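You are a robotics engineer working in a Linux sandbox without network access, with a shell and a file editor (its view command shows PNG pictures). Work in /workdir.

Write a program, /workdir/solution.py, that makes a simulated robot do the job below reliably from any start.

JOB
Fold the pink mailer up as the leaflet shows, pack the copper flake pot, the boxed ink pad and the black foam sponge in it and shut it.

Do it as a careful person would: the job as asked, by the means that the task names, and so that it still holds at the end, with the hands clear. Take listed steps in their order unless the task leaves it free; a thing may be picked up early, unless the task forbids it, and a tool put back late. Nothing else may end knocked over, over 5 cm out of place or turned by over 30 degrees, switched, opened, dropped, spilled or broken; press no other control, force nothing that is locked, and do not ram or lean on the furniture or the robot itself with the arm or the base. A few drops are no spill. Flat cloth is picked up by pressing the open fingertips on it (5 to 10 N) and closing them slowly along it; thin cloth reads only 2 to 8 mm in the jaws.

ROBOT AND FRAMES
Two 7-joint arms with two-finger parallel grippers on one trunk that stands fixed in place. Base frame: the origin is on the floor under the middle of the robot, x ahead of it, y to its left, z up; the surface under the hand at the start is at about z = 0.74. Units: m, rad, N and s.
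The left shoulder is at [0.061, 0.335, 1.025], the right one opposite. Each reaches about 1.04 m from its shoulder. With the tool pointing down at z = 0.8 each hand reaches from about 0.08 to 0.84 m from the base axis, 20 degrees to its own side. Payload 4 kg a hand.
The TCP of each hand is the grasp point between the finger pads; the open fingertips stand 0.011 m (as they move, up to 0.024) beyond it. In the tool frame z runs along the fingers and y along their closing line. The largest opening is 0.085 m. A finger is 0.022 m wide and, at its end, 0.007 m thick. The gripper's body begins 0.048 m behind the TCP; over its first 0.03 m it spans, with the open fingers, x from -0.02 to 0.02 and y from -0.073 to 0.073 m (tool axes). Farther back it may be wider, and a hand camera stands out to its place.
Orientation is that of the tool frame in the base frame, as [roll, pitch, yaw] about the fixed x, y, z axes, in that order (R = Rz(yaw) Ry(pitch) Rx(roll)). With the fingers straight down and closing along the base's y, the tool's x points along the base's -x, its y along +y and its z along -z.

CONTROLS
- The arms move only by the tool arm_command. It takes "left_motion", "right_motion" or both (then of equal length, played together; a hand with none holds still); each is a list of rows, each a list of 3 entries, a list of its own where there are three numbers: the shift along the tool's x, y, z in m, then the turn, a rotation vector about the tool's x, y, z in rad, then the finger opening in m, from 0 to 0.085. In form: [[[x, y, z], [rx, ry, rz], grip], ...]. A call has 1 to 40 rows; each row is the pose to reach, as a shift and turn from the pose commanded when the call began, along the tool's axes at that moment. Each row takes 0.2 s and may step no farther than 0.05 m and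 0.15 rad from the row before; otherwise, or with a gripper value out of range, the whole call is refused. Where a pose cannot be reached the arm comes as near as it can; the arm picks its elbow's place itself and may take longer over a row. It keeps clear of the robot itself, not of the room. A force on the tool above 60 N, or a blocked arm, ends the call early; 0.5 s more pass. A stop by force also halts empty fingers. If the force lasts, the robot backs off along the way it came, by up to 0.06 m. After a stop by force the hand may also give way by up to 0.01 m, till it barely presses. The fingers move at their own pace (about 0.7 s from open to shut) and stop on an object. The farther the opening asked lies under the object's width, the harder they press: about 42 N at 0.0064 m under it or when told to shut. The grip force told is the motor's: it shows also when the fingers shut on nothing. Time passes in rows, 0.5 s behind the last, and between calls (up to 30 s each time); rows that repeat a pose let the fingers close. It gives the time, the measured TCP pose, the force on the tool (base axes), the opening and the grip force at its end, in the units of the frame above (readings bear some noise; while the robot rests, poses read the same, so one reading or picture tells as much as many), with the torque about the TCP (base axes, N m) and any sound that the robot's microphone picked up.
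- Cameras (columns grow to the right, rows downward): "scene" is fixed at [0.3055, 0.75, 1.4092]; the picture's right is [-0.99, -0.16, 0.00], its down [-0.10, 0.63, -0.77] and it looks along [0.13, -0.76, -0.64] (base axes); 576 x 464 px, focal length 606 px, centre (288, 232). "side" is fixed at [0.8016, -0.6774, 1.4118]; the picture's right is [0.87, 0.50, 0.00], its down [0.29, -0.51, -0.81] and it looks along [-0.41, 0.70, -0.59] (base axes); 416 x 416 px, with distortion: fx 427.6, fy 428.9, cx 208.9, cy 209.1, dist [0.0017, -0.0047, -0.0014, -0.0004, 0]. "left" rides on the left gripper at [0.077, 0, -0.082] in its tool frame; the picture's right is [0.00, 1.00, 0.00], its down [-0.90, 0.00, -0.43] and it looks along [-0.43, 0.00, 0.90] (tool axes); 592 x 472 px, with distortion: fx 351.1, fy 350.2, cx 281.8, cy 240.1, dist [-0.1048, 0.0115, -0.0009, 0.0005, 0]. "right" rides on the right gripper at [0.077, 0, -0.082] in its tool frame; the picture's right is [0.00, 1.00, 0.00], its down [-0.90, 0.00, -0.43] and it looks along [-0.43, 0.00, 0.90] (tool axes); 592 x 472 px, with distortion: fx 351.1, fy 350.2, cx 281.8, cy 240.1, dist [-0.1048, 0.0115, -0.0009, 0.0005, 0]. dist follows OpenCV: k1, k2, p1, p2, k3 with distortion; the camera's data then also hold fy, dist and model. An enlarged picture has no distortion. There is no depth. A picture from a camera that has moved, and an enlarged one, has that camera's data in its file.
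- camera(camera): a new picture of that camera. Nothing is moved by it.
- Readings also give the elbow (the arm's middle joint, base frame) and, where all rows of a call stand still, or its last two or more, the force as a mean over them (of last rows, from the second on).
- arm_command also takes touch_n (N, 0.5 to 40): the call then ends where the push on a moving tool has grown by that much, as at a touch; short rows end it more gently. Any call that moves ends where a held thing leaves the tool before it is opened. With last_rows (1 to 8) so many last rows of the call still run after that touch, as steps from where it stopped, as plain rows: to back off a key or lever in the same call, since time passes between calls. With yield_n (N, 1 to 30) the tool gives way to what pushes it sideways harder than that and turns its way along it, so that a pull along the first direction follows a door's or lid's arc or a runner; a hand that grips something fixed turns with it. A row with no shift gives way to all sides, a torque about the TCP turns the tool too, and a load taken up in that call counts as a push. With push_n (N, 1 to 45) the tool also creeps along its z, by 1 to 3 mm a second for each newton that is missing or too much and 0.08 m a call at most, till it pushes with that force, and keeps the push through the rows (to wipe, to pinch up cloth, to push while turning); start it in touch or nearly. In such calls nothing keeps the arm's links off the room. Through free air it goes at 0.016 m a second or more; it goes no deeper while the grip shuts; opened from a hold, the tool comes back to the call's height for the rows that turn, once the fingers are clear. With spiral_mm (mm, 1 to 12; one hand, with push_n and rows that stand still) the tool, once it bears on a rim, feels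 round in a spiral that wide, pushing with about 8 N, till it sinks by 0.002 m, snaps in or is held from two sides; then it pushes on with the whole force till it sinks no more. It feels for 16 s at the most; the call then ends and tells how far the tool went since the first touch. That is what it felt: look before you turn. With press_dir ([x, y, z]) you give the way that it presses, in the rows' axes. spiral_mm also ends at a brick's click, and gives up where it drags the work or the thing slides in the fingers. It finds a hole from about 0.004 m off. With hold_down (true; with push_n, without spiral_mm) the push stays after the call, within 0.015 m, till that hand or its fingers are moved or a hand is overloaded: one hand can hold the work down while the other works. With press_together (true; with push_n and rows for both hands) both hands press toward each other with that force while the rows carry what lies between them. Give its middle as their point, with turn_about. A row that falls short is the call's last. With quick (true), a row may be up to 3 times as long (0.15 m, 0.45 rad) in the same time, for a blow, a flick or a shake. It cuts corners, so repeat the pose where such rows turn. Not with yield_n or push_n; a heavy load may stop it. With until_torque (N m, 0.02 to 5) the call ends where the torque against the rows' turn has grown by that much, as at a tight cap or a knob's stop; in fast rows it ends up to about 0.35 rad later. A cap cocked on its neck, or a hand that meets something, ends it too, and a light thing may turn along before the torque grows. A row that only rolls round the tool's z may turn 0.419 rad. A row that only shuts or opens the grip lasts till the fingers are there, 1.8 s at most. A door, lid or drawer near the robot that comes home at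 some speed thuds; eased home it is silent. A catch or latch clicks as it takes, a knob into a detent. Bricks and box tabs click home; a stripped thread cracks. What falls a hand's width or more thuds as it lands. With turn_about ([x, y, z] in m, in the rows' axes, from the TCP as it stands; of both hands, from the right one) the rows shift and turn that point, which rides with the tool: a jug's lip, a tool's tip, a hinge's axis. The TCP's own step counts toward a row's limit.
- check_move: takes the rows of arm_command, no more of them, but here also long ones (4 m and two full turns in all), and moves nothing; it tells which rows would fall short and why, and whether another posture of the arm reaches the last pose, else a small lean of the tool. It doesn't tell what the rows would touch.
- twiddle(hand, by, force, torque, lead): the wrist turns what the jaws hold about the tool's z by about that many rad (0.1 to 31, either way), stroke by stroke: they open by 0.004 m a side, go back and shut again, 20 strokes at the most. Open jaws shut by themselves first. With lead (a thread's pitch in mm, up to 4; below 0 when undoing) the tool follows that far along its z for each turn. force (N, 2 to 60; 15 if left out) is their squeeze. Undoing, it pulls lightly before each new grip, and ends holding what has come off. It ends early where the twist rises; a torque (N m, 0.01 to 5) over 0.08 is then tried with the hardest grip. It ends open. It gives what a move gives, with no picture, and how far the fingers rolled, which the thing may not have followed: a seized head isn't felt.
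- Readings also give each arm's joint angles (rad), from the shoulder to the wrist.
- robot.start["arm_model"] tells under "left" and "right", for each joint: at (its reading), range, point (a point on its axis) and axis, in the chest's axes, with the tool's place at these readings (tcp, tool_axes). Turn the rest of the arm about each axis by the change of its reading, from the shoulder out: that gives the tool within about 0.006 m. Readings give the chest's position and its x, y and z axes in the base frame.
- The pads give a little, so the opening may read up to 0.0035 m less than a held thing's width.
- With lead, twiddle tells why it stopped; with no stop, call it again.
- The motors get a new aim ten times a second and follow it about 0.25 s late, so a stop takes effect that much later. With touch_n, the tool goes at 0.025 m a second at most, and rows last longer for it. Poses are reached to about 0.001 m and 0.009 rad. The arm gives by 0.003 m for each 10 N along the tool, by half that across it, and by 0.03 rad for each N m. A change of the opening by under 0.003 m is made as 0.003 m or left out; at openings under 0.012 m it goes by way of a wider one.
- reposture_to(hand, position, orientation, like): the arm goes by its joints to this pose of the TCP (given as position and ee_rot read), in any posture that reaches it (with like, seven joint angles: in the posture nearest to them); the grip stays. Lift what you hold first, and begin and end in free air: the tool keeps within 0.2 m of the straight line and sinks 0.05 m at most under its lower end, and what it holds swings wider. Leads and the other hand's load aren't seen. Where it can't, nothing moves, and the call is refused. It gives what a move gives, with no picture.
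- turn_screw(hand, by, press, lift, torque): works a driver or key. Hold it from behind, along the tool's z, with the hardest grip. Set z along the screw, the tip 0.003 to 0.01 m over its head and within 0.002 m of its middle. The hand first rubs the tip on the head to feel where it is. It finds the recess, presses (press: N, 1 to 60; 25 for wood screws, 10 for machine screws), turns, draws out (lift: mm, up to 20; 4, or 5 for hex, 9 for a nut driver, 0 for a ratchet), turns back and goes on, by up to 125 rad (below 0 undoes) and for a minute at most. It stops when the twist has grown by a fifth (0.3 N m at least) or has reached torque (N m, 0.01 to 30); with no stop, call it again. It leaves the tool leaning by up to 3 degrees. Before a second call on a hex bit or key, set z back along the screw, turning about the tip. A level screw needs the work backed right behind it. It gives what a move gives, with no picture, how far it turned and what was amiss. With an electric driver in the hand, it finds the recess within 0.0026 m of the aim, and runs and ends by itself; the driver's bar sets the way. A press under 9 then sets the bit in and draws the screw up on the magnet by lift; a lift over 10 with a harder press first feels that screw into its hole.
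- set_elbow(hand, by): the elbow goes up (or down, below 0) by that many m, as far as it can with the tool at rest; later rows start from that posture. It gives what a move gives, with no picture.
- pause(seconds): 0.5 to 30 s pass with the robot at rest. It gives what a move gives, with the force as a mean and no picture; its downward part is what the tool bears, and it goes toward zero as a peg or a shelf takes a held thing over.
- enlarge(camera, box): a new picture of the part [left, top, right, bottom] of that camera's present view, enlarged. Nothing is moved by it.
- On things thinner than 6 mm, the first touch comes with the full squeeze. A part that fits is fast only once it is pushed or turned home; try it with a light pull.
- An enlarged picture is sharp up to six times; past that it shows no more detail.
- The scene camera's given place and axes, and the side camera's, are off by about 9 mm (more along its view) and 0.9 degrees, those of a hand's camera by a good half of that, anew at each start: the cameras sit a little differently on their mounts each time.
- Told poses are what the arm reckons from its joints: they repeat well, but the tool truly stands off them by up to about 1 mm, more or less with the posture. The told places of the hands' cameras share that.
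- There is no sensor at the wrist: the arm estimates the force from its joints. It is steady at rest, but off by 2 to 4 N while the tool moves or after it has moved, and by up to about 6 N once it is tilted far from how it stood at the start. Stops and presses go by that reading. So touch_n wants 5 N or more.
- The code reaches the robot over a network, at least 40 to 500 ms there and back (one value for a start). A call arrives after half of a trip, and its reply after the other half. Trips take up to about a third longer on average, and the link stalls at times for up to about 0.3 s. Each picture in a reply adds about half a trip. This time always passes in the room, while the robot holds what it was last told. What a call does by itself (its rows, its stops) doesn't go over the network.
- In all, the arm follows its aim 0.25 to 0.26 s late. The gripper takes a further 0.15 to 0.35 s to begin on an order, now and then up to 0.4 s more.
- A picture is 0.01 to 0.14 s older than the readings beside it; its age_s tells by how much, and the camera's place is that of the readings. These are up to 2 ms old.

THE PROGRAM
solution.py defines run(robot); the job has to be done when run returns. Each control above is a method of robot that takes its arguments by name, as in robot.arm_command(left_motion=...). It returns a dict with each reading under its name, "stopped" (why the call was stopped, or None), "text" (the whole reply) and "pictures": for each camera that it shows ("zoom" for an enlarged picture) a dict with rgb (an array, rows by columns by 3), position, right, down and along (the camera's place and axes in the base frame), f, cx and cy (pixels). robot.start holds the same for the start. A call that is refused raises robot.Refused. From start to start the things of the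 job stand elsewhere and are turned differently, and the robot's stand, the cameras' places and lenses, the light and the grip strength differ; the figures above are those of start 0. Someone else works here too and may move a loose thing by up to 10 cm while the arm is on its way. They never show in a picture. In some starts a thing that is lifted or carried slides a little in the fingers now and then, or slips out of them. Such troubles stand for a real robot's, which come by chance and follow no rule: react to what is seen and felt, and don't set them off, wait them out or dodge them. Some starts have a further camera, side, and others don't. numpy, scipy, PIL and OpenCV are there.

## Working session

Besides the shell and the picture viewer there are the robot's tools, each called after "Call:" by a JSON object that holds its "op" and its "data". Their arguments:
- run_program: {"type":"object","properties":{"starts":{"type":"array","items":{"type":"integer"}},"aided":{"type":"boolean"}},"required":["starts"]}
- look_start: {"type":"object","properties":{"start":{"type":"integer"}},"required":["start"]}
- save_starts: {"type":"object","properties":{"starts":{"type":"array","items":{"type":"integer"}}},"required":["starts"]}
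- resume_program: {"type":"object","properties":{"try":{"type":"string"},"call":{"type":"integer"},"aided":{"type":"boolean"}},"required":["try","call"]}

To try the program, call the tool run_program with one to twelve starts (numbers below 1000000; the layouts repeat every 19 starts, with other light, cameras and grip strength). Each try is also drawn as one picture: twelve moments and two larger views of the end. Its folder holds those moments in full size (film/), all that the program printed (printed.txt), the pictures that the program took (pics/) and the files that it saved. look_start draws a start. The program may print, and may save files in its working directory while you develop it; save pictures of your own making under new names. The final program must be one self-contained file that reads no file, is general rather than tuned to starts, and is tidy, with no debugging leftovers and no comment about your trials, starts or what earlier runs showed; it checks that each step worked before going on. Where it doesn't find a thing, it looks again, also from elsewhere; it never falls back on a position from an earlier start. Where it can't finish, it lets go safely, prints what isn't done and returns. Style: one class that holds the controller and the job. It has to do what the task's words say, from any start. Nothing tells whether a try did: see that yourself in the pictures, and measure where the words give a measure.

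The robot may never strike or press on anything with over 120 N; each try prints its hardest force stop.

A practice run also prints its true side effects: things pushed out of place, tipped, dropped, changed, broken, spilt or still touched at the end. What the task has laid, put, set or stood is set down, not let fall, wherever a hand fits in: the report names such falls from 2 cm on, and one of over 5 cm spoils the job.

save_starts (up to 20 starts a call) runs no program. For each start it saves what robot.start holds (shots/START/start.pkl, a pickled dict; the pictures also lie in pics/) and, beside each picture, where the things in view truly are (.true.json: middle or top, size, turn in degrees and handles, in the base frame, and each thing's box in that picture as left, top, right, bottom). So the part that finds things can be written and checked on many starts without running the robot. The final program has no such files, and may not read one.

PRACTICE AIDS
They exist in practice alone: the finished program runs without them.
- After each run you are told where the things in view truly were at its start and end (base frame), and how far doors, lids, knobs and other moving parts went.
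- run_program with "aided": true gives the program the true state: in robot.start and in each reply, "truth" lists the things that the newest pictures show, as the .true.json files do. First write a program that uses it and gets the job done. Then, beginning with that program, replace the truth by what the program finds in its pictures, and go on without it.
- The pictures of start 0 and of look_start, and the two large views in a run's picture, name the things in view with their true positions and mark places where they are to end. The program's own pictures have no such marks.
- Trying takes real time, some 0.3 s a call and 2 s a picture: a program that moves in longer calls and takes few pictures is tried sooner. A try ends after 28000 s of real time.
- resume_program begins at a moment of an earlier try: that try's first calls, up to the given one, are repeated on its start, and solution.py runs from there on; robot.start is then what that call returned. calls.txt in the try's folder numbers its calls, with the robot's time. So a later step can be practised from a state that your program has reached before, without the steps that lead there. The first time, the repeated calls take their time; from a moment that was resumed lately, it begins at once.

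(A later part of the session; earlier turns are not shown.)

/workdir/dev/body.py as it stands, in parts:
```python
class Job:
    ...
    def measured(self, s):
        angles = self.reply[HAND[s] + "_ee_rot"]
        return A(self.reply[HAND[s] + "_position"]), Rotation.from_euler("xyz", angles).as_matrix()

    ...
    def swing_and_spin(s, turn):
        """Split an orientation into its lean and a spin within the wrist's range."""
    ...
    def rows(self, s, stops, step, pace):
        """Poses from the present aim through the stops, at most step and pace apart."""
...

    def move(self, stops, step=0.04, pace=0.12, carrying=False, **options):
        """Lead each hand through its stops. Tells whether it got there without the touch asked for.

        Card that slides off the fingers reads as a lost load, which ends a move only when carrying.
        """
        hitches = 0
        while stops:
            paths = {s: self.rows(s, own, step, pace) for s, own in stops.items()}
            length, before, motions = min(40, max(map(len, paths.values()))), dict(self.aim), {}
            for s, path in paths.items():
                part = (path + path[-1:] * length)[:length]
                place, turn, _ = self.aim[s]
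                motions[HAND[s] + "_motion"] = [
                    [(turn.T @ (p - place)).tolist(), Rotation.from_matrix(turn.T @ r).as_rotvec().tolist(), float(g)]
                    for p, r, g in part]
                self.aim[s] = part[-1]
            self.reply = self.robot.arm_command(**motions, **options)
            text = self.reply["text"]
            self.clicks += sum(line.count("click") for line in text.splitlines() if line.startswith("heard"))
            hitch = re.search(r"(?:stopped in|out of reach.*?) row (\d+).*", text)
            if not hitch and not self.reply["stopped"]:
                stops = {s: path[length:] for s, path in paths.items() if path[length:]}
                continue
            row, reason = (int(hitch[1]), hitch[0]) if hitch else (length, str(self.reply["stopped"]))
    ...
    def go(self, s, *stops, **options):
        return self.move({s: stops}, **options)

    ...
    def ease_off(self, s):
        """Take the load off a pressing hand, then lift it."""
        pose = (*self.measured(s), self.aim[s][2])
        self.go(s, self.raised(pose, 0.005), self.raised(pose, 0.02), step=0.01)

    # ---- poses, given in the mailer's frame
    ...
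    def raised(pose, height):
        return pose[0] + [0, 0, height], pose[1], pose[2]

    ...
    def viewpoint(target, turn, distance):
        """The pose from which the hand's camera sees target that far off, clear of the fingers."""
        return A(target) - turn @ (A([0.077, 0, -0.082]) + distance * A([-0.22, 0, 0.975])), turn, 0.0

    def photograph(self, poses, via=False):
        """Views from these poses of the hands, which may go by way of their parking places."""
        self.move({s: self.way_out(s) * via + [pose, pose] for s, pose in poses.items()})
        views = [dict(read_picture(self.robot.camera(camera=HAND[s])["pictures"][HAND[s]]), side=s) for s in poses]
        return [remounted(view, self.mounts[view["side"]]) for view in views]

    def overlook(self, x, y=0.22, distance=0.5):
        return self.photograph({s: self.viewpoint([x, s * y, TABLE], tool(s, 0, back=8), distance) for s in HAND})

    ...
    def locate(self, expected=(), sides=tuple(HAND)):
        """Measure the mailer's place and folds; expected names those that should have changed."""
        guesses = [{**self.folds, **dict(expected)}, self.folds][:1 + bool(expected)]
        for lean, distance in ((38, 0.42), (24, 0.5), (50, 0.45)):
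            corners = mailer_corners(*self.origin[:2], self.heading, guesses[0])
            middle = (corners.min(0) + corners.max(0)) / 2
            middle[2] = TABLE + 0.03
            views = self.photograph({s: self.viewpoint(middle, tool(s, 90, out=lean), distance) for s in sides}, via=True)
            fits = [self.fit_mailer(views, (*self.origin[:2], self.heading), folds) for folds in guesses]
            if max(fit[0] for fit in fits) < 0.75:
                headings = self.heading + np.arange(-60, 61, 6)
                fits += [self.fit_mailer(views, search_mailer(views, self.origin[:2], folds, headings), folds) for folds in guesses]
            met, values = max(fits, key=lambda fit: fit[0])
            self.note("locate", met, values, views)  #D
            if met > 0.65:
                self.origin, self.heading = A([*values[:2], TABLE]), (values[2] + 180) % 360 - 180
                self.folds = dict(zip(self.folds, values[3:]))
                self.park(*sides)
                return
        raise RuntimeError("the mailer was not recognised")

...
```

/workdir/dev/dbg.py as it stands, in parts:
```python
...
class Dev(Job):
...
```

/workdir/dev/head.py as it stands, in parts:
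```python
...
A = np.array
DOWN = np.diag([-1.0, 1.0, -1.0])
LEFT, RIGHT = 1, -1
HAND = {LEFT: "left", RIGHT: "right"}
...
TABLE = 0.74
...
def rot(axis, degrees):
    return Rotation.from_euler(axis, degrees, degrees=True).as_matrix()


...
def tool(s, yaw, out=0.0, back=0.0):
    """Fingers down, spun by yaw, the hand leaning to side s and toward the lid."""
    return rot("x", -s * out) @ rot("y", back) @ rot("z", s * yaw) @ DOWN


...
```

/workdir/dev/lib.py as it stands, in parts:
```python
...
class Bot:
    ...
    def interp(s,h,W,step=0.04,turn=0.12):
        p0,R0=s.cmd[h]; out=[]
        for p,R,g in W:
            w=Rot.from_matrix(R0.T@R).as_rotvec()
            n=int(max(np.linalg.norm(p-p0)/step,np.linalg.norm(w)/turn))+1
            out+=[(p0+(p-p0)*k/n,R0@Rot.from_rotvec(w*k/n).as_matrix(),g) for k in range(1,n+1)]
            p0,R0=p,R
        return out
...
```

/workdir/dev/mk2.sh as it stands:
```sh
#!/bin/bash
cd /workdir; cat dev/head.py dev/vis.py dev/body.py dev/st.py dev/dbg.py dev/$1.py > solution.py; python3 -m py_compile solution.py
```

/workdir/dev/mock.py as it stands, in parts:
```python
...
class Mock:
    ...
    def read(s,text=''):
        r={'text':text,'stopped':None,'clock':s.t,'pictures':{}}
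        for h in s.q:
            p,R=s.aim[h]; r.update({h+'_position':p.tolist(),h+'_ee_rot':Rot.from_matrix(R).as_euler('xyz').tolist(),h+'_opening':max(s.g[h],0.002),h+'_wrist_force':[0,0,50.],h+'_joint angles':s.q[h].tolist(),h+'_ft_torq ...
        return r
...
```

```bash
            return self.at(frame @ [0.195, s * 0.03, 0] + shift - [0.032, 0, 0], tool(s, 270), 0.06)

        self.steady_box(-s)
        stages = [(-12, 50, 0.018, 0.02), (0, 59, 0.018, 0.02), (15, 62, 0.02, 0.02), (30, 70, 0.025, 0.025), (42, 90, 0.03, 0.032),
                  (52, 107, 0.032, 0.038), (60, 110, 0.032, 0.04), (68, 107, 0.027, 0.04), (75, 102, 0.018, 0.04)]
        poses = [self.over_corner(s, *stage) for stage in stages]
        self.go(s, self.raised(poses[0], 0.04), poses[0])
        self.go(s, *poses[1:], step=0.008, pace=0.06)
        self.note("lid75")  #D
        self.go(s, press(76), press(85), press(93), step=0.006)
        self.note("home")  #D
        self.go(s, self.raised(press(90), 0.05), step=0.01)
        self.ease_off(-s)
        self.locate({"back": 89, "lid": 90, "tuck": 88, ("wing", LEFT): 90, ("wing", RIGHT): 90})

    # ---- the job

    def steps(self):
        return [(self.survey,), (self.clear_table,), (self.start_front,), (self.square_up,), (self.crease_front,), (self.crease_back,),
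                (self.settle_arms,), (self.fold_front_ear, LEFT), (self.fold_front_ear, RIGHT), (self.fold_back_ear, LEFT), (self.fold_back_ear, RIGHT),
                (self.fold_side, RIGHT), (self.fold_side, LEFT), *[(self.pack, kind) for kind in GOODS],
                (self.fold_tuck_and_wing,), (self.fold_last_wing,), (self.shut_lid,)]

E
cat > dev/dbg.py <<'E'
import pickle,time
from PIL import Image
SHORT={'front wall':'F','back wall':'B','lid':'lid','tuck flap':'tuck','left lid wing':'Lw','right lid wing':'Rw','left front ear':'Lfe','right front ear':'Rfe','left back ear':'Lbe','right back ear':'Rbe','left outer wall':'Lo','left wall top':'Lt','left inner wall':'Li','right outer wall':'Ro','right wall top':'Rt','right inner wall':'Ri'}
KEY={'F':'front','B':'back','lid':'lid','tuck':'tuck'}
for _S,_s in(('L',1),('R',-1)):
    for _a,_b in(('w','wing'),('fe','front ear'),('be','back ear'),('o','outer'),('t','top'),('i','inner')): KEY[_S+_a]=(_b,_s)
YEK={v:k for k,v in KEY.items()}
def f3(v,k=1000,d=0): return '['+' '.join('%.*f'%(d,x*k) for x in v)+']'
class _R:
    def __init__(s,r): s._r=r; s.start=r.start; s.Refused=r.Refused; s.n=0; s.T={}; s.fresh={}; s.pics=[]
    def __getattr__(s,k):
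        f=getattr(s._r,k)
        def g(**kw):
            r=f(**kw); s.n+=1
            t={t['name']:t for t in r.get('truth') or []}
            if k=='camera':
                s.T.update(t); s.fresh.update(t)
                if kw['camera'] in('left','right'): p=dict(r['pictures'][kw['camera']]); p['rgb']=cv2.imencode('.png',np.ascontiguousarray(p['rgb']))[1]; s.pics.append((s.n,kw['camera'],p,t))
            elif k!='enlarge': s.fresh={}
            for l in r['text'].split('\n'):
                if any(w in l for w in('sound','heard','click','thud','micro','out of reach','short','keeps clear','stopped')): print('   >>',s.n,l[:130].replace('; the commanded pose is now the measured one',''))
            return r
        return g
class Dev(Job):
    def __init__(s,robot,n0=0):
        r=_R(robot); r.n=n0
        if 'left_position' not in r.start: r.start=r.pause(seconds=0.5)
        Job.__init__(s,r); s.shots=[]; s.cams={}; s.states={}; s.watch=(); s.peek=(); s.fits=[]
    def angles(s): return {SHORT[k[12:]]:t['now'] for k,t in s.robot.fresh.items() if 'now' in t and k[12:] in SHORT}
    def truth(s,tag='',cams=('scene','side'),size=0.2,q=(0.02,0,0.05),show=None):
        for cam in cams:
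            try: c=s.robot.camera(camera=cam)['pictures'][cam]
            except s.robot.Refused: continue
            if cam==show:
                d=s.origin+s.axes@A(q)-c['position']; z=d@c['along']; x=c['cx']+c['f']*(d@c['right'])/z; y=c['cy']+c['f']*(d@c['down'])/z; w=c['f']*size/z
                H,Wd=c['rgb'].shape[:2]
                im=s.robot.enlarge(camera=cam,box=[int(max(0,x-w)),int(max(0,y-w*.8)),int(min(Wd,x+w)),int(min(H,y+w*.8))])['pictures']['zoom']['rgb']
                s.shot(im,tag)
        m=s.robot.fresh.get('pink mailer')
        print('  #%d'%s.robot.n,tag,' '.join('%s=%.0f'%kv for kv in sorted(s.angles().items()) if abs(kv[1])>1.5),(f3(s.axes.T@(A(m['centre'])-s.origin)),round((m['yaw']+270-s.heading)%360-180),m['tilt']) if m else '')
    def shot(s,im,tag):
        im=cv2.resize(np.ascontiguousarray(im),(480,384),interpolation=cv2.INTER_AREA); cv2.putText(im,tag,(5,20),0,0.7,(255,255,0),2); s.shots.append(im)
    def where(s,h):
        p,R=s.measured(h); return s.axes.T@(p+R@A([0,0,finger_length(s.aim[h][2])])-s.origin)
    def rep(s,tag,*hs):
        print('  ',tag,'#%d'%s.robot.n,*['%s%s e%s F%s g%.1f'%(HAND[k][0],f3(s.where(k)),f3(s.axes.T@(s.measured(k)[0]-s.aim[k][0])),f3(s.axes.T@s.force(k),1),s.opening(k)*1000) for k in hs or HAND])
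    def note(s,tag,*a):
        if tag in('survey','locate'):
            met,v=a[:2]; m=s.robot.fresh.get('pink mailer') or s.robot.T.get('pink mailer'); an=s.angles(); o=''
            if m: o='err%s %.1f'%(f3(v[:2]-m['centre'][:2],d=1),(v[2]-m['yaw']+90)%360-180)
            if tag=='locate':
                o+=' '+' '.join('%s=%.0f%s'%(YEK[k],x,'/%.0f'%an[YEK[k]] if abs(an.get(YEK[k],x)-x)>1.5 else '' if YEK[k] in an or not m else '?') for k,x in zip(s.folds,v[3:]) if abs(x-s.folds[k])>3 or abs(an.get(YEK[k],x)-x)>4)
                s.fits.append((s.robot.n,v,s.folds,met))
            print('  ',tag,'#%d met %.2f at%s %.0f'%(s.robot.n,met,f3(v[:2]),v[2]),o)
        elif tag=='thing':
            t=a[0]
            if not t: print('   thing none')
            else:
                T=s.robot.fresh.get(t['kind']); e=T and t['middle']-T['centre'][:2]
                if T is None or np.abs(e).max()>0.0035: print('   thing',t['kind'][:5],f3(t['middle']),f3([t['width'],t['length']]),T and f3(e))
        elif tag=='contents':
            print('   contents',a[1].sum(),*[(k[:5],f3(s.axes.T@(A(t['centre'])-s.origin))) for k,t in s.robot.fresh.items() if k in GOODS])
        else:
            s.rep(tag,*a)
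            if tag in s.watch: s.truth(tag,show='side')
            elif tag in s.peek: s.truth(tag)
    def state(s): return dict(n=s.robot.n,origin=list(s.origin),heading=float(s.heading),folds={k:float(v) for k,v in s.folds.items()},mounts={k:list(map(float,v)) for k,v in s.mounts.items()},
        goods={k:dict(t,middle=list(map(float,t['middle']))) for k,t in s.goods.items()},aim={h:(p.tolist(),R.tolist(),float(g)) for h,(p,R,g) in s.aim.items()})
    def load(s,d):
        s.origin=A(d['origin']); s.heading=d['heading']; s.folds=d['folds']; s.mounts={k:A(v) for k,v in d['mounts'].items()}
        s.goods={k:dict(t,middle=A(t['middle'])) for k,t in d['goods'].items()}; s.aim={h:(A(p),A(R),g) for h,(p,R,g) in d['aim'].items()}
    def save(s):
        pickle.dump(s.states,open('states.pkl','wb')); pickle.dump((s.robot.pics,s.fits,s.mounts),open('pics.pkl','wb'))
        for k in range(0,len(s.shots),12):
            S=s.shots[k:k+12]; c=min(len(S),4 if len(S)>6 else 3); Wd=np.zeros((384*((len(S)+c-1)//c),480*c,3),np.uint8)
            for j,im in enumerate(S): Wd[j//c*384:j//c*384+384,j%c*480:j%c*480+480]=im
            Image.fromarray(Wd).save('sheet%d.jpg'%(k//12),quality=88)
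def run(robot):
    b=Dev(robot,STATE['n'] if STATE else 0); b.watch=WATCH; b.peek=PEEK
    if STATE: b.load(STATE)
    try:
        for k,(f,*a) in list(enumerate(b.steps()))[FIRST:LAST+1]:
            b.states[k]=b.state(); print('%d %s%s #%d t=%.0f'%(k,f.__name__,a or '',b.robot.n,b.reply['clock'])); f(*a)
        b.states[LAST+1]=b.state()
    except RuntimeError as e: print('ABORT',e); b.truth('abort',show='side'); b.truth('abort',cams=('scene',),show='scene')
    finally: b.save()
E
cat > dev/mk.py <<'E'
"""mk.py [last=N] [from=RUN:STEP] [watch=a,b] [peek=a,b] [x=file]"""
import sys,pickle,py_compile,numpy as np
np.set_printoptions(legacy='1.25')
o=dict(a.split('=') for a in sys.argv[1:]); R=lambda n:open('/workdir/dev/%s.py'%n).read()
st=None; first=0
if 'from' in o:
    r,first=o['from'].split(':'); first=int(first); st=pickle.load(open('/workdir/runs/%s/states.pkl'%r,'rb'))[first]; print('resume',r,'call',st['n'])
cfg='STATE=%r\nFIRST=%d;LAST=%s;WATCH=%r;PEEK=%r\n'%(st,first,o.get('last',99),o.get('watch','').split(','),o.get('peek','').split(','))
open('/workdir/solution.py','w').write(R('head')+R('vis')+R('body')+R('st')+R('dbg')+cfg+(R(o['x']) if 'x' in o else '')); py_compile.compile('/workdir/solution.py',doraise=True)
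E
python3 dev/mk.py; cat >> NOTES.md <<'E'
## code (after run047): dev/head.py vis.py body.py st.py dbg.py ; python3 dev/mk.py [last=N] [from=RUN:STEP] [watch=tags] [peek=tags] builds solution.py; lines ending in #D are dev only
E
cat > tmp/m6.py <<'E'
import sys; sys.path[:0]=['/workdir/dev']; from mock import *
import solution as sol
class J(sol.Job):
    def note(s,*a): pass
    def pinch(s,h): s.grip(h,0.0)
    def photograph(s,poses,via=False): s.move({h:s.way_out(h)*via+[p,p] for h,p in poses.items()}); return []
    def locate(s,expected=(),sides=(1,-1)):
        s.folds.update(expected); c=sol.mailer_corners(*s.origin[:2],s.heading,s.folds); mid=(c.min(0)+c.max(0))/2; mid[2]=0.77
        s.photograph({h:s.viewpoint(mid,sol.tool(h,90,out=38),0.42) for h in sides},True); s.park(*sides)
    def seat_tabs(s,h): pass
L=[(.384,-.021,-20),(.55,0,-11),(.559,.118,32),(.545,-.068,-15),(.531,0,-159),(.35,-.038,8),(.569,-.043,50),(.426,.098,-33),(.572,-.017,59),(.57,0,0),(.36,0,120),(.5,0,140),(.57,0,180),(.36,0,-90),(.57,.1,-90)]
if __name__=='__main__':
  for i,(x,y,h) in enumerate(L):
    m=Mock(verbose=False); j=J(m); j.origin=A([x,y,0.74]); j.heading=h; print(x,y,h); j.settle_arms()
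    if i==0:
        for r in ((0.37,),(0.57,),(0.3,0.3,0.38),(0.65,0.3,0.38),(0.4,0.5,0.38),(0.6,0.5,0.38)): j.park(1,-1); j.overlook(*r)
    j.locate()
    for f,*a in j.steps()[2:(99 if i<2 else 6)]:
        if f.__name__!='pack': f(*a)
    print('   t',round(m.t),m.n)
E
python3 tmp/m6.py
```

```text
0.384 -0.021 -20
4 photograph l [  7  49 -29  14  22 117 164] near:J6 0 |J6|min 72 SHORT 0.098 r [  7  49 -29  14  22 117 164] near:J6 0 |J6|min 72 SHORT 0.097
5 park l [-21  10 -19 101   3  70  91] near:J6 0 |J6|min 70 SHORT 0.095 r [-21  10 -19 101   3  70  91] near:J6 0 |J6|min 70 SHORT 0.095
8 photograph l [  2  65 -42   2  41 117 175] near:J4 0 |J6|min 71 SHORT 0.046 r [  2  65 -42   2  41 117 175] near:J4 0 |J6|min 71 SHORT 0.046
9 park l [-39  13 -42 100   9  70  85] near:J4 0 |J6|min 70 SHORT 0.046 r [-39  13 -42 100   9  70  85] near:J4 0 |J6|min 70 SHORT 0.046
12 photograph l [-28  61 -71  29  60 115 175] near:J7 0 |J6|min 75 SHORT 0.025 r [-28  61 -71  29  60 115 175] near:J7 0 |J6|min 75 SHORT 0.025
13 photograph l [-52  37 -77 100   0  57  73] near:J7 0 |J6|min 57 SHORT 0.020 r [-57  38 -77  99   0  61  77] near:J7 0 |J6|min 61 SHORT 0.020
24 push_front l [-110  -32 -155  131    5   -2   53] near:J4 0 |J6|min 2 SHORT 0.013
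   t 514 173
0.55 0 -11
15 photograph r [-12  43 -15  59 -28  81  95] near:J4 0 |J6|min 69 SHORT 0.058
30 photograph l [-28  33 -37  83 -21  69  94] near:J6 0 |J6|min 69 SHORT 0.032
   t 467 161
0.559 0.118 32
30 photograph l [-22  31 -26  83 -27  71  99] near:J6 0 |J6|min 69 SHORT 0.036
   t 149 51
0.545 -0.068 -15
30 photograph l [-26  32 -33  83 -23  69  96] near:J6 0 |J6|min 69 SHORT 0.033
   t 146 51
0.531 0 -159
11 push_front l [ 20 102  -2   2 -18 117  36] near:J4 0 |J6|min 70 SHORT 0.368
12 push_front l [ 28  73  16  29 -32  98  49] near:J4 0 |J6|min 98 SHORT 0.374
13 push_front l [ 15  90  37   2 -62 117  27] near:J4 0 |J6|min 102 SHORT 0.257
15 photograph l [ 28  20  47 103 -50  84 125] near:J4 0 |J6|min 74 SHORT 0.383
17 pinch_front r [  33   91   11    2  -17  117 -107] near:J4 0 |J6|min 70 SHORT 0.242
18 pinch r [  32   90   22    2  -28  117 -109] near:J4 0 |J6|min 117 SHORT 0.166
19 slide_to r [ 73  50  26  87  -4  54 -22] near:J4 0 |J6|min 54 SHORT 0.144
31 photograph l [-12  28 -10  83 -35  74 105] near:J6 0 |J6|min 69 SHORT 0.051
   t 160 52
0.35 -0.038 8
11 push_front r [ 55  35 -42 145  89  48 -79] near:J4 0 |J6|min 31 SHORT 0.027
12 push_front r [ 33  35 -38 139  95  41 -56] near:J4 0 |J6|min 41 SHORT 0.043
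13 push_front r [ 40  27 -48 143  79  45 -57] near:J4 0 |J6|min 42 SHORT 0.011
   t 144 51
0.569 -0.043 50
30 photograph l [-21  30 -25  83 -27  71  99] near:J6 0 |J6|min 69 SHORT 0.037
   t 149 51
0.426 0.098 -33
11 push_front l [-24  39 -60 145 -48 -39 150] near:J4 0 |J6|min 6 SHORT 0.194
12 push_front l [  2  32 -29 139 -41 -17 141] near:J4 0 |J6|min 17 SHORT 0.209
13 push_front l [ -4  19 -31 145 -27 -11 128] near:J4 0 |J6|min 11 SHORT 0.122
15 photograph l [-28  23 -13  92 -32  79 116] near:J4 0 |J6|min 3 SHORT 0.007
   t 147 51
0.572 -0.017 59
30 photograph l [-21  30 -24  83 -28  71  99] near:J6 0 |J6|min 69 SHORT 0.038
   t 151 51
0.57 0 0
3 hold_base r [ 30  76   8  26 -15  93 -26] near:J4 0 |J6|min 70 SHORT 0.047
15 photograph r [ -7  46  -6  51 -34  86  96] near:J4 0 |J6|min 69 SHORT 0.170
30 photograph l [-25  32 -32  83 -23  70  96] near:J6 0 |J6|min 70 SHORT 0.034
   t 144 51
0.36 0 120
   t 164 53
0.5 0 140
17 pinch_front l [ 41  76   4  21  -4 101 -89] near:J4 0 |J6|min 70 SHORT 0.113
31 photograph l [-23  31 -28  83 -26  70  98] near:J6 0 |J6|min 70 SHORT 0.036
   t 157 52
0.57 0 180
5 lift_front_edge r [30 78 -1 18  3 82 59] near:J4 0 |J6|min 66 SHORT 0.142
8 lift_front_edge r [30 82  0  2  1 98 60] near:J4 0 |J6|min 75 SHORT 0.060
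9 photograph r [ -1  20   8  96 -42  76 114] near:J4 0 |J6|min 69 SHORT 0.344
11 push_front r [ 22 113  10   2 -30 117  31] near:J4 0 |J6|min 71 SHORT 0.648
12 push_front r [ 22  87  63   2 -82 116  45] near:J4 0 |J6|min 116 SHORT 0.665
13 push_front r [   9   71  120    2 -141   97   44] near:J4 0 |J6|min 96 SHORT 0.493
15 photograph r [ 32  24  56 100 -54  89 127] near:J4 0 |J6|min 85 SHORT 0.648
17 pinch_front l [  23   95   28    2  -42  117 -134] near:J4 0 |J6|min 70 SHORT 0.370
18 pinch l [  21   92   44    2  -59  117 -136] near:J4 0 |J6|min 117 SHORT 0.294
19 slide_to l [ 85  71  71  73 -48  82 -13] near:J4 0 |J6|min 82 SHORT 0.232
31 photograph l [ -9  28  -5  83 -37  76 106] near:J6 0 |J6|min 69 SHORT 0.057
   t 162 52
0.36 0 -90
   t 161 52
0.57 0.1 -90
18 pinch_front r [ 47  94  25   2 -15 117 -54] near:J4 0 |J6|min 67 SHORT 0.316
19 pinch r [ 46  91  41   2 -33 117 -58] near:J4 0 |J6|min 117 SHORT 0.275
20 slide_to r [ 74  37  29 121 -13  15  50] near:J4 0 |J6|min 15 SHORT 0.165
31 photograph l [-37  39 -57  82  -6  66  82] near:J6 0 |J6|min 66 SHORT 0.030
   t 159 52
```

```bash
cd /workdir && python3 - <<'E'
s=open('dev/body.py').read()
s=s.replace("""        return self.photograph({s: self.viewpoint([x, s * y, TABLE], tool(s, 0, back=8), distance) for s in HAND})""",
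"""        lean = np.interp(x, [0.37, 0.65], [8, -16])
        return self.photograph({s: self.viewpoint([x, s * y, TABLE], tool(s, 0, back=lean), distance) for s in HAND})""")
s=s.replace('''        """Take the load off a pressing hand, then lift it."""
        pose = (*self.measured(s), self.aim[s][2])
        self.go(s, self.raised(pose, 0.005), self.raised(pose, 0.02), step=0.01)
''','''        """Take the load off a pressing hand, then lift it and set it upright."""
        pose = (*self.measured(s), self.aim[s][2])
        self.go(s, self.raised(pose, 0.005), self.raised(pose, 0.02), step=0.01)
        self.go(s, self.raised(pose, 0.06), (pose[0] + [0, 0, 0.16], rot("z", self.swing_and_spin(s, pose[1])[1]) @ DOWN, pose[2]))
''')
s=s.replace("""            middle[2] = TABLE + 0.03
            views = self.photograph({s: self.viewpoint(middle, tool(s, 90, out=lean), distance) for s in sides}, via=True)""",
"""            middle[2], back = TABLE + 0.03, np.interp(middle[0], [0.53, 0.7], [0, -20])
            views = self.photograph({s: self.viewpoint(middle, tool(s, 90, lean, back), distance) for s in sides}, via=True)""")
s=s.replace("""    def move(self, stops,""",'''    def motion(self, s, poses):
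        """Poses as the rows of a command."""
        place, turn, _ = self.aim[s]
        return [[(turn.T @ (p - place)).tolist(), Rotation.from_matrix(turn.T @ r).as_rotvec().tolist(), float(g)] for p, r, g in poses]

    def move(self, stops,''')
s=s.replace("""                place, turn, _ = self.aim[s]
                motions[HAND[s] + "_motion"] = [
                    [(turn.T @ (p - place)).tolist(), Rotation.from_matrix(turn.T @ r).as_rotvec().tolist(), float(g)]
                    for p, r, g in part]
""","""                motions[HAND[s] + "_motion"] = self.motion(s, part)
""")
open('dev/body.py','w').write(s)
E
cat > dev/x4.py <<'E'
_sv=Dev.survey
def sv(s):
    _sv(s)
    for p,b in (([0.5,-0.1,0.9],0),([0.9,0,0.9],20),([0.2,-0.03,0.85],-25),([0.12,0.0,0.85],-25)):
        r=s.robot.check_move(right_motion=s.motion(RIGHT,s.rows(RIGHT,[(A(p),tool(RIGHT,90,back=b),0.0)],0.3,0.7))); print(list(r),r['text'][:400])
Dev.survey=sv
E
python3 dev/mk.py x=x4 peek=side88,side180,lid75
```

```text
(no output)
```

Call:
{"op": "run_program", "data": {"starts": [8], "aided": true}}

```text
start 8: the program ran to its end; ended at 535 s after 226 calls; force stops 0; side effects: order box lid is still touched; order box left dust is still touched; order box right side is still touched; order box right inner is still touched; picture: runs/048_start8/film.png
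truly, at the start (base frame, m): pink mailer middle [0.376, 0.015, 0.741], turned -89.0 degrees; copper flake pot middle [0.301, 0.36, 0.756], turned 168.0 degrees; pink mailer inside top [0.38, 0.015, 0.743], turned -89.0 degrees; boxed ink pad middle [0.312, -0.302, 0.751], turned -135.0 degrees; black foam sponge middle [0.442, -0.252, 0.749]; pink mailer right inner wall middle [0.381, -0.179, 0.741], turned to 0.0 degrees (shut 90.0, open 0.0); pink mailer right back ear middle [0.466, -0.098, 0.741], turned to 0.0 degrees (shut 90.0, open 0.0); pink mailer right wall top middle [0.38, -0.145, 0.741], turned to 0.0 degrees (shut 90.0, open 0.0); pink mailer right lid wing middle [0.554, -0.086, 0.741], turned to 0.0 degrees (shut 90.0, open 0.0); pink mailer right outer wall middle [0.379, -0.11, 0.741], turned to -0.0 degrees (shut 90.0, open 0.0); pink mailer left back ear middle [0.46, 0.132, 0.741], turned to 0.0 degrees (shut 90.0, open 0.0); pink mailer left wall top middle [0.372, 0.175, 0.741], turned to 0.0 degrees (shut 90.0, open 0.0); pink mailer left outer wall middle [0.373, 0.14, 0.741], turned to -0.0 degrees (shut 90.0, open 0.0); pink mailer left inner wall middle [0.371, 0.209, 0.741], turned to 0.0 degrees (shut 90.0, open 0.0); pink mailer right front ear middle [0.292, -0.102, 0.741], turned to -0.0 degrees (shut 90.0, open 0.0); pink mailer left lid wing middle [0.548, 0.125, 0.741], turned to 0.0 degrees (shut 90.0, open 0.0)
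truly, at the end (base frame, m): pink mailer middle [0.489, -0.001, 0.742], turned -90.0 degrees; copper flake pot middle [0.3, 0.459, 0.756], turned 168.0 degrees; pink mailer inside top [0.493, -0.001, 0.743], turned -90.0 degrees; boxed ink pad middle [0.32, -0.4, 0.751], turned -135.0 degrees; black foam sponge middle [0.44, -0.441, 0.749]; pink mailer right wall top middle [0.489, -0.09, 0.806], turned to 63.5 degrees (shut 90.0, open 0.0); pink mailer right inner wall middle [0.489, -0.088, 0.776], turned to 116.3 degrees (shut 90.0, open 0.0); pink mailer right outer wall middle [0.489, -0.094, 0.773], turned to 90.2 degrees (shut 90.0, open 0.0); pink mailer right front ear middle [0.453, -0.091, 0.775], turned to 89.8 degrees (shut 90.0, open 0.0); pink mailer left lid wing middle [0.55, 0.105, 0.86], turned to 0.1 degrees (shut 90.0, open 0.0); pink mailer right back ear middle [0.523, -0.09, 0.773], turned to 89.8 degrees (shut 90.0, open 0.0); pink mailer right lid wing middle [0.551, -0.106, 0.86], turned to -0.6 degrees (shut 90.0, open 0.0); pink mailer lid middle [0.55, 0.0, 0.859], turned to 4.7 degrees (shut 90.0, open 0.0); pink mailer front wall middle [0.428, -0.001, 0.772], turned to 81.9 degrees (shut 90.0, open 0.0); pink mailer tuck flap middle [0.55, 0.0, 0.942], turned to 0.0 degrees (shut 90.0, open 0.0); pink mailer back wall middle [0.548, 0.0, 0.773], turned to 85.6 degrees (shut 90.0, open 0.0)
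truly, parts that move: pink mailer right inner wall turns from 90 (shut) to 0 (open) degrees: 0 at the start, 0 to 116.3 on the way, 116.3 at the end; pink mailer right back ear turns from 90 (shut) to 0 (open) degrees: 0 at the start, -0.5 to 172 on the way, 89.8 at the end; pink mailer right wall top turns from 90 (shut) to 0 (open) degrees: 0 at the start, 0 to 72.1 on the way, 63.5 at the end; pink mailer right lid wing turns from 90 (shut) to 0 (open) degrees: 0 at the start, -0.8 to 0 on the way, -0.6 at the end; pink mailer right outer wall turns from 90 (shut) to 0 (open) degrees: -0 at the start, -0 to 92.8 on the way, 90.2 at the end; pink mailer left back ear turns from 90 (shut) to 0 (open) degrees: 0 at the start, -1.4 to 172 on the way, 88.6 at the end; pink mailer left wall top turns from 90 (shut) to 0 (open) degrees: 0 at the start, 0 to 3.6 on the way, 1.7 at the end; pink mailer left outer wall turns from 90 (shut) to 0 (open) degrees: -0 at the start, -0 to 7.3 on the way, 4 at the end
3 7] e[0 0 0] F[-2 0 -1] g34.8
   set #54 r[-65 -414 7] e[0 0 1] F[-2 1 2] g34.8
   picked #61 r[60 -268 7] e[0 0 1] F[-1 1 2] g11.3
   set #64 r[54 -457 7] e[0 -0 1] F[-1 1 3] g11.5
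   locate #69 met 0.98 at[375 15] 1 err[-0.8 0.3] 0.4 
2 start_front #70 t=142
   preload #76 r[-119 -36 0] e[-7 -1 2] F[-13 1 8] g0.0
   locate #80 met 0.82 at[383 14] 2 err[-1.5 0.9] 0.2 F=14
   pushed #83 r[-31 -34 45] e[-0 1 -0] F[-5 1 0] g0.0
   >> 85 stopped in row 5 (left hand): the held thing left the tool
   locate #90 met 0.97 at[386 14] 3 err[-0.8 0.5] -0.1 F=63?
3 square_up #91 t=198
   locate #99 met 0.97 at[382 2] 1 err[-1.3 0.6] -0.2 
4 crease_front #100 t=218
   pushed #107 r[-12 -35 26] e[-5 -0 13] F[-16 -3 30] g0.0
   locate #113 met 0.95 at[382 1] 1 err[-0.9 0.3] -0.3 F=83? Lfe=-34? Rfe=-35
5 crease_back #114 t=255
   back #129 r[24 -82 33] e[0 -0 2] F[0 1 3] g3.1
   locate #135 met 0.83 at[488 1] -0 err[-0.9 0.4] -0.3 B=66? Rfe=-30
6 settle_arms #136 t=310
7 fold_front_ear[1] #138 t=316
   ear #143 l[-45 53 36] e[1 -0 -1] F[3 3 2] g0.0
   locate #149 met 0.90 at[489 -0] -0 err[-0.9 0.6] -0.1 B=61? Lfe=90
8 fold_front_ear[-1] #150 t=349
   ear #155 r[-45 -54 36] e[1 -0 0] F[3 -0 1] g0.0
   locate #161 met 0.91 at[489 0] 0 err[-1.1 0.2] 0.1 Rfe=91/90
9 fold_back_ear[1] #162 t=382
   ear #168 l[51 54 34] e[0 0 1] F[0 0 1] g0.0
   locate #174 met 0.85 at[490 1] -2 err[-0.7 0.6] 0.3 B=66? Lbe=92/89
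10 fold_back_ear[-1] #175 t=422
   ear #181 r[51 -54 34] e[-0 -1 1] F[-2 0 1] g0.0
   locate #187 met 0.85 at[487 1] 1 err[-0.7 0.1] 0.5 Lfe=94/90 Lbe=94/89 Rfe=94/89 Rbe=92/90
11 fold_side[-1] #188 t=461
   side88 #196 l[99 73 138] e[1 1 -0] F[-1 1 4] g2.9 r[-12 -87 73] e[0 -1 1] F[-0 -1 3] g57.6
  #198 side88 F=80 Lbe=89 Rbe=98 Rfe=107 Ri=12 Ro=93 Rt=17 lid=3 ('[-2 1 1]', -1, 0)
   side180 #200 l[59 72 145] e[-0 0 0] F[1 -3 5] g2.9 r[-12 -88 32] e[0 2 4] F[-3 4 5] g13.2
  #202 side180 B=85 F=82 Rbe=89 Rfe=90 Ri=102 Ro=90 Rt=72 lid=5 ('[-3 0 1]', 0, 0)
   seat #203 r[-12 -90 31] e[0 0 3] F[-4 2 6] g9.1
   seat #206 r[-11 -91 30] e[1 -1 0] F[-2 2 1] g9.1
   seat #209 r[-12 -90 31] e[-0 -0 0] F[-2 0 1] g9.1
   seat #212 r[-12 -91 30] e[-0 -1 0] F[-1 2 -1] g9.1
   seat #215 r[-12 -91 30] e[-0 -0 -1] F[-2 1 0] g9.1
   seat #218 r[-12 -91 29] e[-0 -1 -1] F[-0 0 -1] g9.1
ABORT the side wall's tabs did not click
  #224 abort B=86 F=82 Rbe=90 Rfe=90 Ri=116 Ro=90 Rt=64 lid=5 ('[-1 -1 2]', 0, 0)
  #226 abort B=86 F=82 Rbe=90 Rfe=90 Ri=116 Ro=90 Rt=64 lid=5 ('[-1 -1 2]', 0, 0)
```

```bash
cd /workdir && wc -l dev/*.py && cat dev/head.py && head -c 5000 runs/048_start8/printed.txt
```

```text
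   279 dev/body.py
   185 dev/core_old.py
    86 dev/dbg.py
    26 dev/e1.py
    23 dev/e2.py
    21 dev/e3.py
    19 dev/e4.py
    15 dev/e5.py
    18 dev/e6.py
    15 dev/e7.py
   113 dev/geo.py
    87 dev/head.py
    90 dev/lib.py
     9 dev/mk.py
    45 dev/mock.py
   383 dev/st.py
   220 dev/st_046.py
   175 dev/vis.py
     9 dev/x1.py
    23 dev/x2.py
    19 dev/x3.py
     6 dev/x4.py
  1866 total
import re

import cv2
import numpy as np
from scipy.optimize import least_squares
from scipy.spatial.transform import Rotation

A = np.array
DOWN = np.diag([-1.0, 1.0, -1.0])
LEFT, RIGHT = 1, -1
HAND = {LEFT: "left", RIGHT: "right"}
OPEN = 0.085
CARD = 0.003
TABLE = 0.74
BENCH = A([0.49, 0.0, TABLE])  # where both arms reach every fold
POT, INK_PAD, SPONGE = "copper flake pot", "boxed ink pad", "black foam sponge"
# kind -> its place in the mailer, its width, the lean that keeps the hand off the open lid
GOODS = {POT: ((0.027, 0.024), 0.037, 15), SPONGE: ((0.024, -0.031), 0.024, 15), INK_PAD: ((-0.018, 0.014), 0.035, 0)}


def rot(axis, degrees):
    return Rotation.from_euler(axis, degrees, degrees=True).as_matrix()


def blank_panels():
    """The mailer's panels: name -> (parent, hinge point, hinge axis, outline).

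    Coordinates are those of the flat blank: u runs from the middle of the base
    toward the lid, v to the left. A positive turn about the axis folds inward.
    """
    def oblong(u0, u1, v0, v1):
        return [(u0, v0), (u1, v0), (u1, v1), (u0, v1)]

    tuck = [(229.5, 77.5), (270, 77.5), (282, 71), (286.5, 59)]
    panels = {
        "base": (None, (0, 0), (0, 1), oblong(-56.5, 56.5, -93.5, 93.5)),
        "front": ("base", (-56.5, 0), (0, 1), oblong(-120, -56.5, -90, 90)),
        "back": ("base", (56.5, 0), (0, -1), oblong(56.5, 120, -90, 90)),
        "lid": ("back", (120, 0), (0, -1), oblong(120, 229.5, -82, 82)),
        "tuck": ("lid", (229.5, 0), (0, -1), tuck + [(u, -v) for u, v in tuck[::-1]]),
    }
    ear = [(117.5, 90), (115.5, 119), (102, 142.5), (63, 142.5), (60, 139), (60, 90)]
    wing = [(123, 82), (126, 94), (132, 105), (141, 117), (152, 127), (168, 136.5),
            (204, 136.5), (223, 82)]
    for s in HAND:
        for name, parent, hinge, outline in (
                ("front ear", "front", 90, [(-u, v) for u, v in ear]),
                ("back ear", "back", 90, ear),
                ("outer", "base", 93.5, oblong(-58, 58, 93.5, 156.5)),
                ("top", ("outer", s), 156.5, oblong(-54, 54, 156.5, 163.5)),
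                ("inner", ("top", s), 163.5, [(-54, 163.5), (54, 163.5), (51.5, 224), (-51.5, 224)]),
                ("wing", "lid", 82, wing)):
            panels[name, s] = (parent, (0, s * hinge), (s, 0), [(u, s * v) for u, v in outline])
    return {name: (parent, A([*point, 1.5]) / 1000, A([*axis, 0.0]), A(outline) / 1000)
            for name, (parent, point, axis, outline) in panels.items()}


PANELS = blank_panels()


def panel_frame(name, folds):
    """Turn and shift that carry a panel from the flat blank to its folded place."""
    parent, point, axis, _ = PANELS[name]
    if parent is None:
        return np.eye(3), np.zeros(3)
    turn, shift = panel_frame(parent, folds)
    own = cv2.Rodrigues(axis * np.radians(folds.get(name, 0.0)))[0]
    return turn @ own, shift + turn @ (point - own @ point)


def tool(s, yaw, out=0.0, back=0.0):
    """Fingers down, spun by yaw, the hand leaning to side s and toward the lid."""
    return rot("x", -s * out) @ rot("y", back) @ rot("z", s * yaw) @ DOWN


def finger_length(grip):
    """How far the fingertips stand beyond the TCP."""
    return float(np.interp(grip, [0, 0.02, 0.04, 0.055, 0.07, 0.085],
                           [0.024, 0.024, 0.0224, 0.0199, 0.016, 0.0108]))


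def finger_reach(turn, grip, way):
    """How far the fingertips' foremost corner stands out from their middle along way."""
    x, y, z = turn.T @ way
    return 0.011 * abs(x) + max((grip / 2 + 0.004) * abs(y), (grip / 2 + 0.0067) * abs(y) - 0.001 * z)


0 sv #0 t=0
   survey #23 met 0.94 at[375 15] 1 err[-0.9 0.3] 0.4
['stopped', 'text', 'every row is in reach', 'truth', 'pictures'] every row is in reach
   >> 25 right hand would fall short: row 2, 3 (row 2: joint 4, 6 at its end (1 is at the shoulder); short by 0.076 m and 0.035 rad; no cle
['stopped', 'text', 'right hand would fall short', 'truth', 'pictures'] right hand would fall short: row 2, 3 (row 2: joint 4, 6 at its end (1 is at the shoulder); short by 0.076 m and 0.035 rad; no clear posture reaches the last pose from here)
['stopped', 'text', 'every row is in reach', 'truth', 'pictures'] every row is in reach
   >> 27 right hand would fall short: row 2 (row 2: the arm would meet the robot's body; short by 0.025 m and 0.017 rad; no clear posture r
['stopped', 'text', 'right hand would fall short', 'truth', 'pictures'] right hand would fall short: row 2 (row 2: the arm would meet the robot's body; short by 0.025 m and 0.017 rad; no clear posture reaches the last pose from here; it does with the tool turned by [0.0, 0.262, 0.0] rad about the base axes)
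1 clear_table #27 t=56
   thing boxed [312 -298] [39 41] [0 4]
   picked #40 l[-66 347 7] e[0 -0 0] F[0 -1 -1] g37.7
   set #43 l[-64 446 6] e[-0 -0 0] F[1 -1 3] g37.7
   picked #51 r[-69 -313 7] e[0 0 0] F[-2 0 -1] g34.8
   set #54 r[-65 -414 7] e[0 0 1] F[-2 1 2] g34.8
   picked #61 r[60 -268 7] e[0 0 1] F[-1 1 2] g11.3
   set #64 r[54 -457 7] e[0 -0 1] F[-1 1 3] g11.5
   locate #69 met 0.98 at[375 15] 1 err[-0.8 0.3] 0.4 
2 start_front #70 t=142
   preload #76 r[-119 -36 0] e[-7 -1 2] F[-13 1 8] g0.0
   locate #80 met 0.82 at[383 14] 2 err[-1.5 0.9] 0.2 F=14
   pushed #83 r[-31 -34 45] e[-0 1 -0] F[-5 1 0] g0.0
   >> 85 stopped in row 5 (left hand): the held thing left the tool
   locate #90 met 0.97 at[386 14] 3 err[-0.8 0.5] -0.1 F=63?
3 square_up #91 t=198
   locate #99 met 0.97 at[382 2] 1 err[-1.3 0.6] -0.2 
4 crease_front #100 t=218
   pushed #107 r[-12 -35 26] e[-5 -0 13] F[-16 -3 30] g0.0
   locate #113 met 0.95 at[382 1] 1 err[-0.9 0.3] -0.3 F=83? Lfe=-34? Rfe=-35
5 crease_back #114 t=255
   back #129 r[24 -82 33] e[0 -0 2] F[0 1 3] g3.1
   locate #135 met 0.83 at[488 1] -0 err[-0.9 0.4] -0.3 B=66? Rfe=-30
6 settle_arms #136 t=310
7 fold_front_ear[1] #138 t=316
   ear #143 l[-45 53 36] e[1 -0 -1] F[3 3 2] g0.0
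   locate #149 met 0.90 at[489 -0] -0 err[-0.9 0.6] -0.1 B=61? Lfe=90
8 fold_front_ear[-1] #150 t=349
   ear #155 r[-45 -54 36] e[1 -0 0] F[3 -0 1] g0.0
   locate #161 met 0.91 at[489 0] 0 err[-1.1 0.2] 0.1 Rfe=91/90
9 fold_back_ear[1] #162 t=382
   ear #168 l[51 54 34] e[0 0 1] F[0 0 1] g0.0
   locate #174 met 0.85 at[490 1] -2 err[-0.7 0.6] 0.3 B=66? Lbe=92/89
10 fold_back_ear[-1] #175 t=422
   ear #181 r[51 -54 34] e[-0 -1 1] F[-2 0 1] g0.0
   locate #187 met 0.85 at[487 1] 1 err[-0.7 0.1] 0.5 Lfe=94/90 Lbe=94/89 Rfe=94/89 Rbe=92/90
11 fold_side[-1] #188 t=461
   side88 #196 l[99 73 138] e[1 1 -0] F[-1 1 4] g2.9 r[-12 -87 73] e[0 -1 1] F[-0 -1 3] g57.6
  #198 side88 F=80 Lbe=89 Rbe=98 Rfe=107 Ri=12 Ro=93 Rt=17 lid=3 ('[-2 1 1]', -1, 0)
   side180 #200 l[59 72 145] e[-0 0 0] F[1 -3 5] g2.9 r[-12 -88 32] e[0 2 4] F[-3 4 5] g13.2
  #202 side180 B=85 F=82 Rbe=89 Rfe=90 Ri=102 Ro=90 Rt=72 lid=5 ('[-3 0 1]', 0, 0)
   seat #203 r[-12 -90 31] e[0 0 3] F[-4 2 6] g9.1
   seat #206 r[-11 -91 30] e[1 -1 0] F[-2 2 1] g9.1
   seat #209 r[-12 -90 31] e[-0 -0 0] F[-2 0 1] g9.1
   seat #212 r[-12 -91 30] e[-0 -1 0] F[-1 2 -1] g9.1
   seat #215 r[-12 -91 30] e[-0 -0 -1] F[-2 1 0] g9.1
   seat #218 r[-12 -91 29] e[-0 -1 -1] F[-0 0 -1] g9.1
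ABORT the side wall's tabs did not click
  #224 abort B=86 F=82 Rbe=90 Rfe=90 Ri=116 Ro=90 Rt=64 lid=5 ('[-1 -1 2]', 0, 0)
  #226 abort B=86 F=82 Rbe=90 Rfe=90 Ri=116 Ro=90 Rt=64 lid=5 ('[-1 -1 2]', 0, 0)
```

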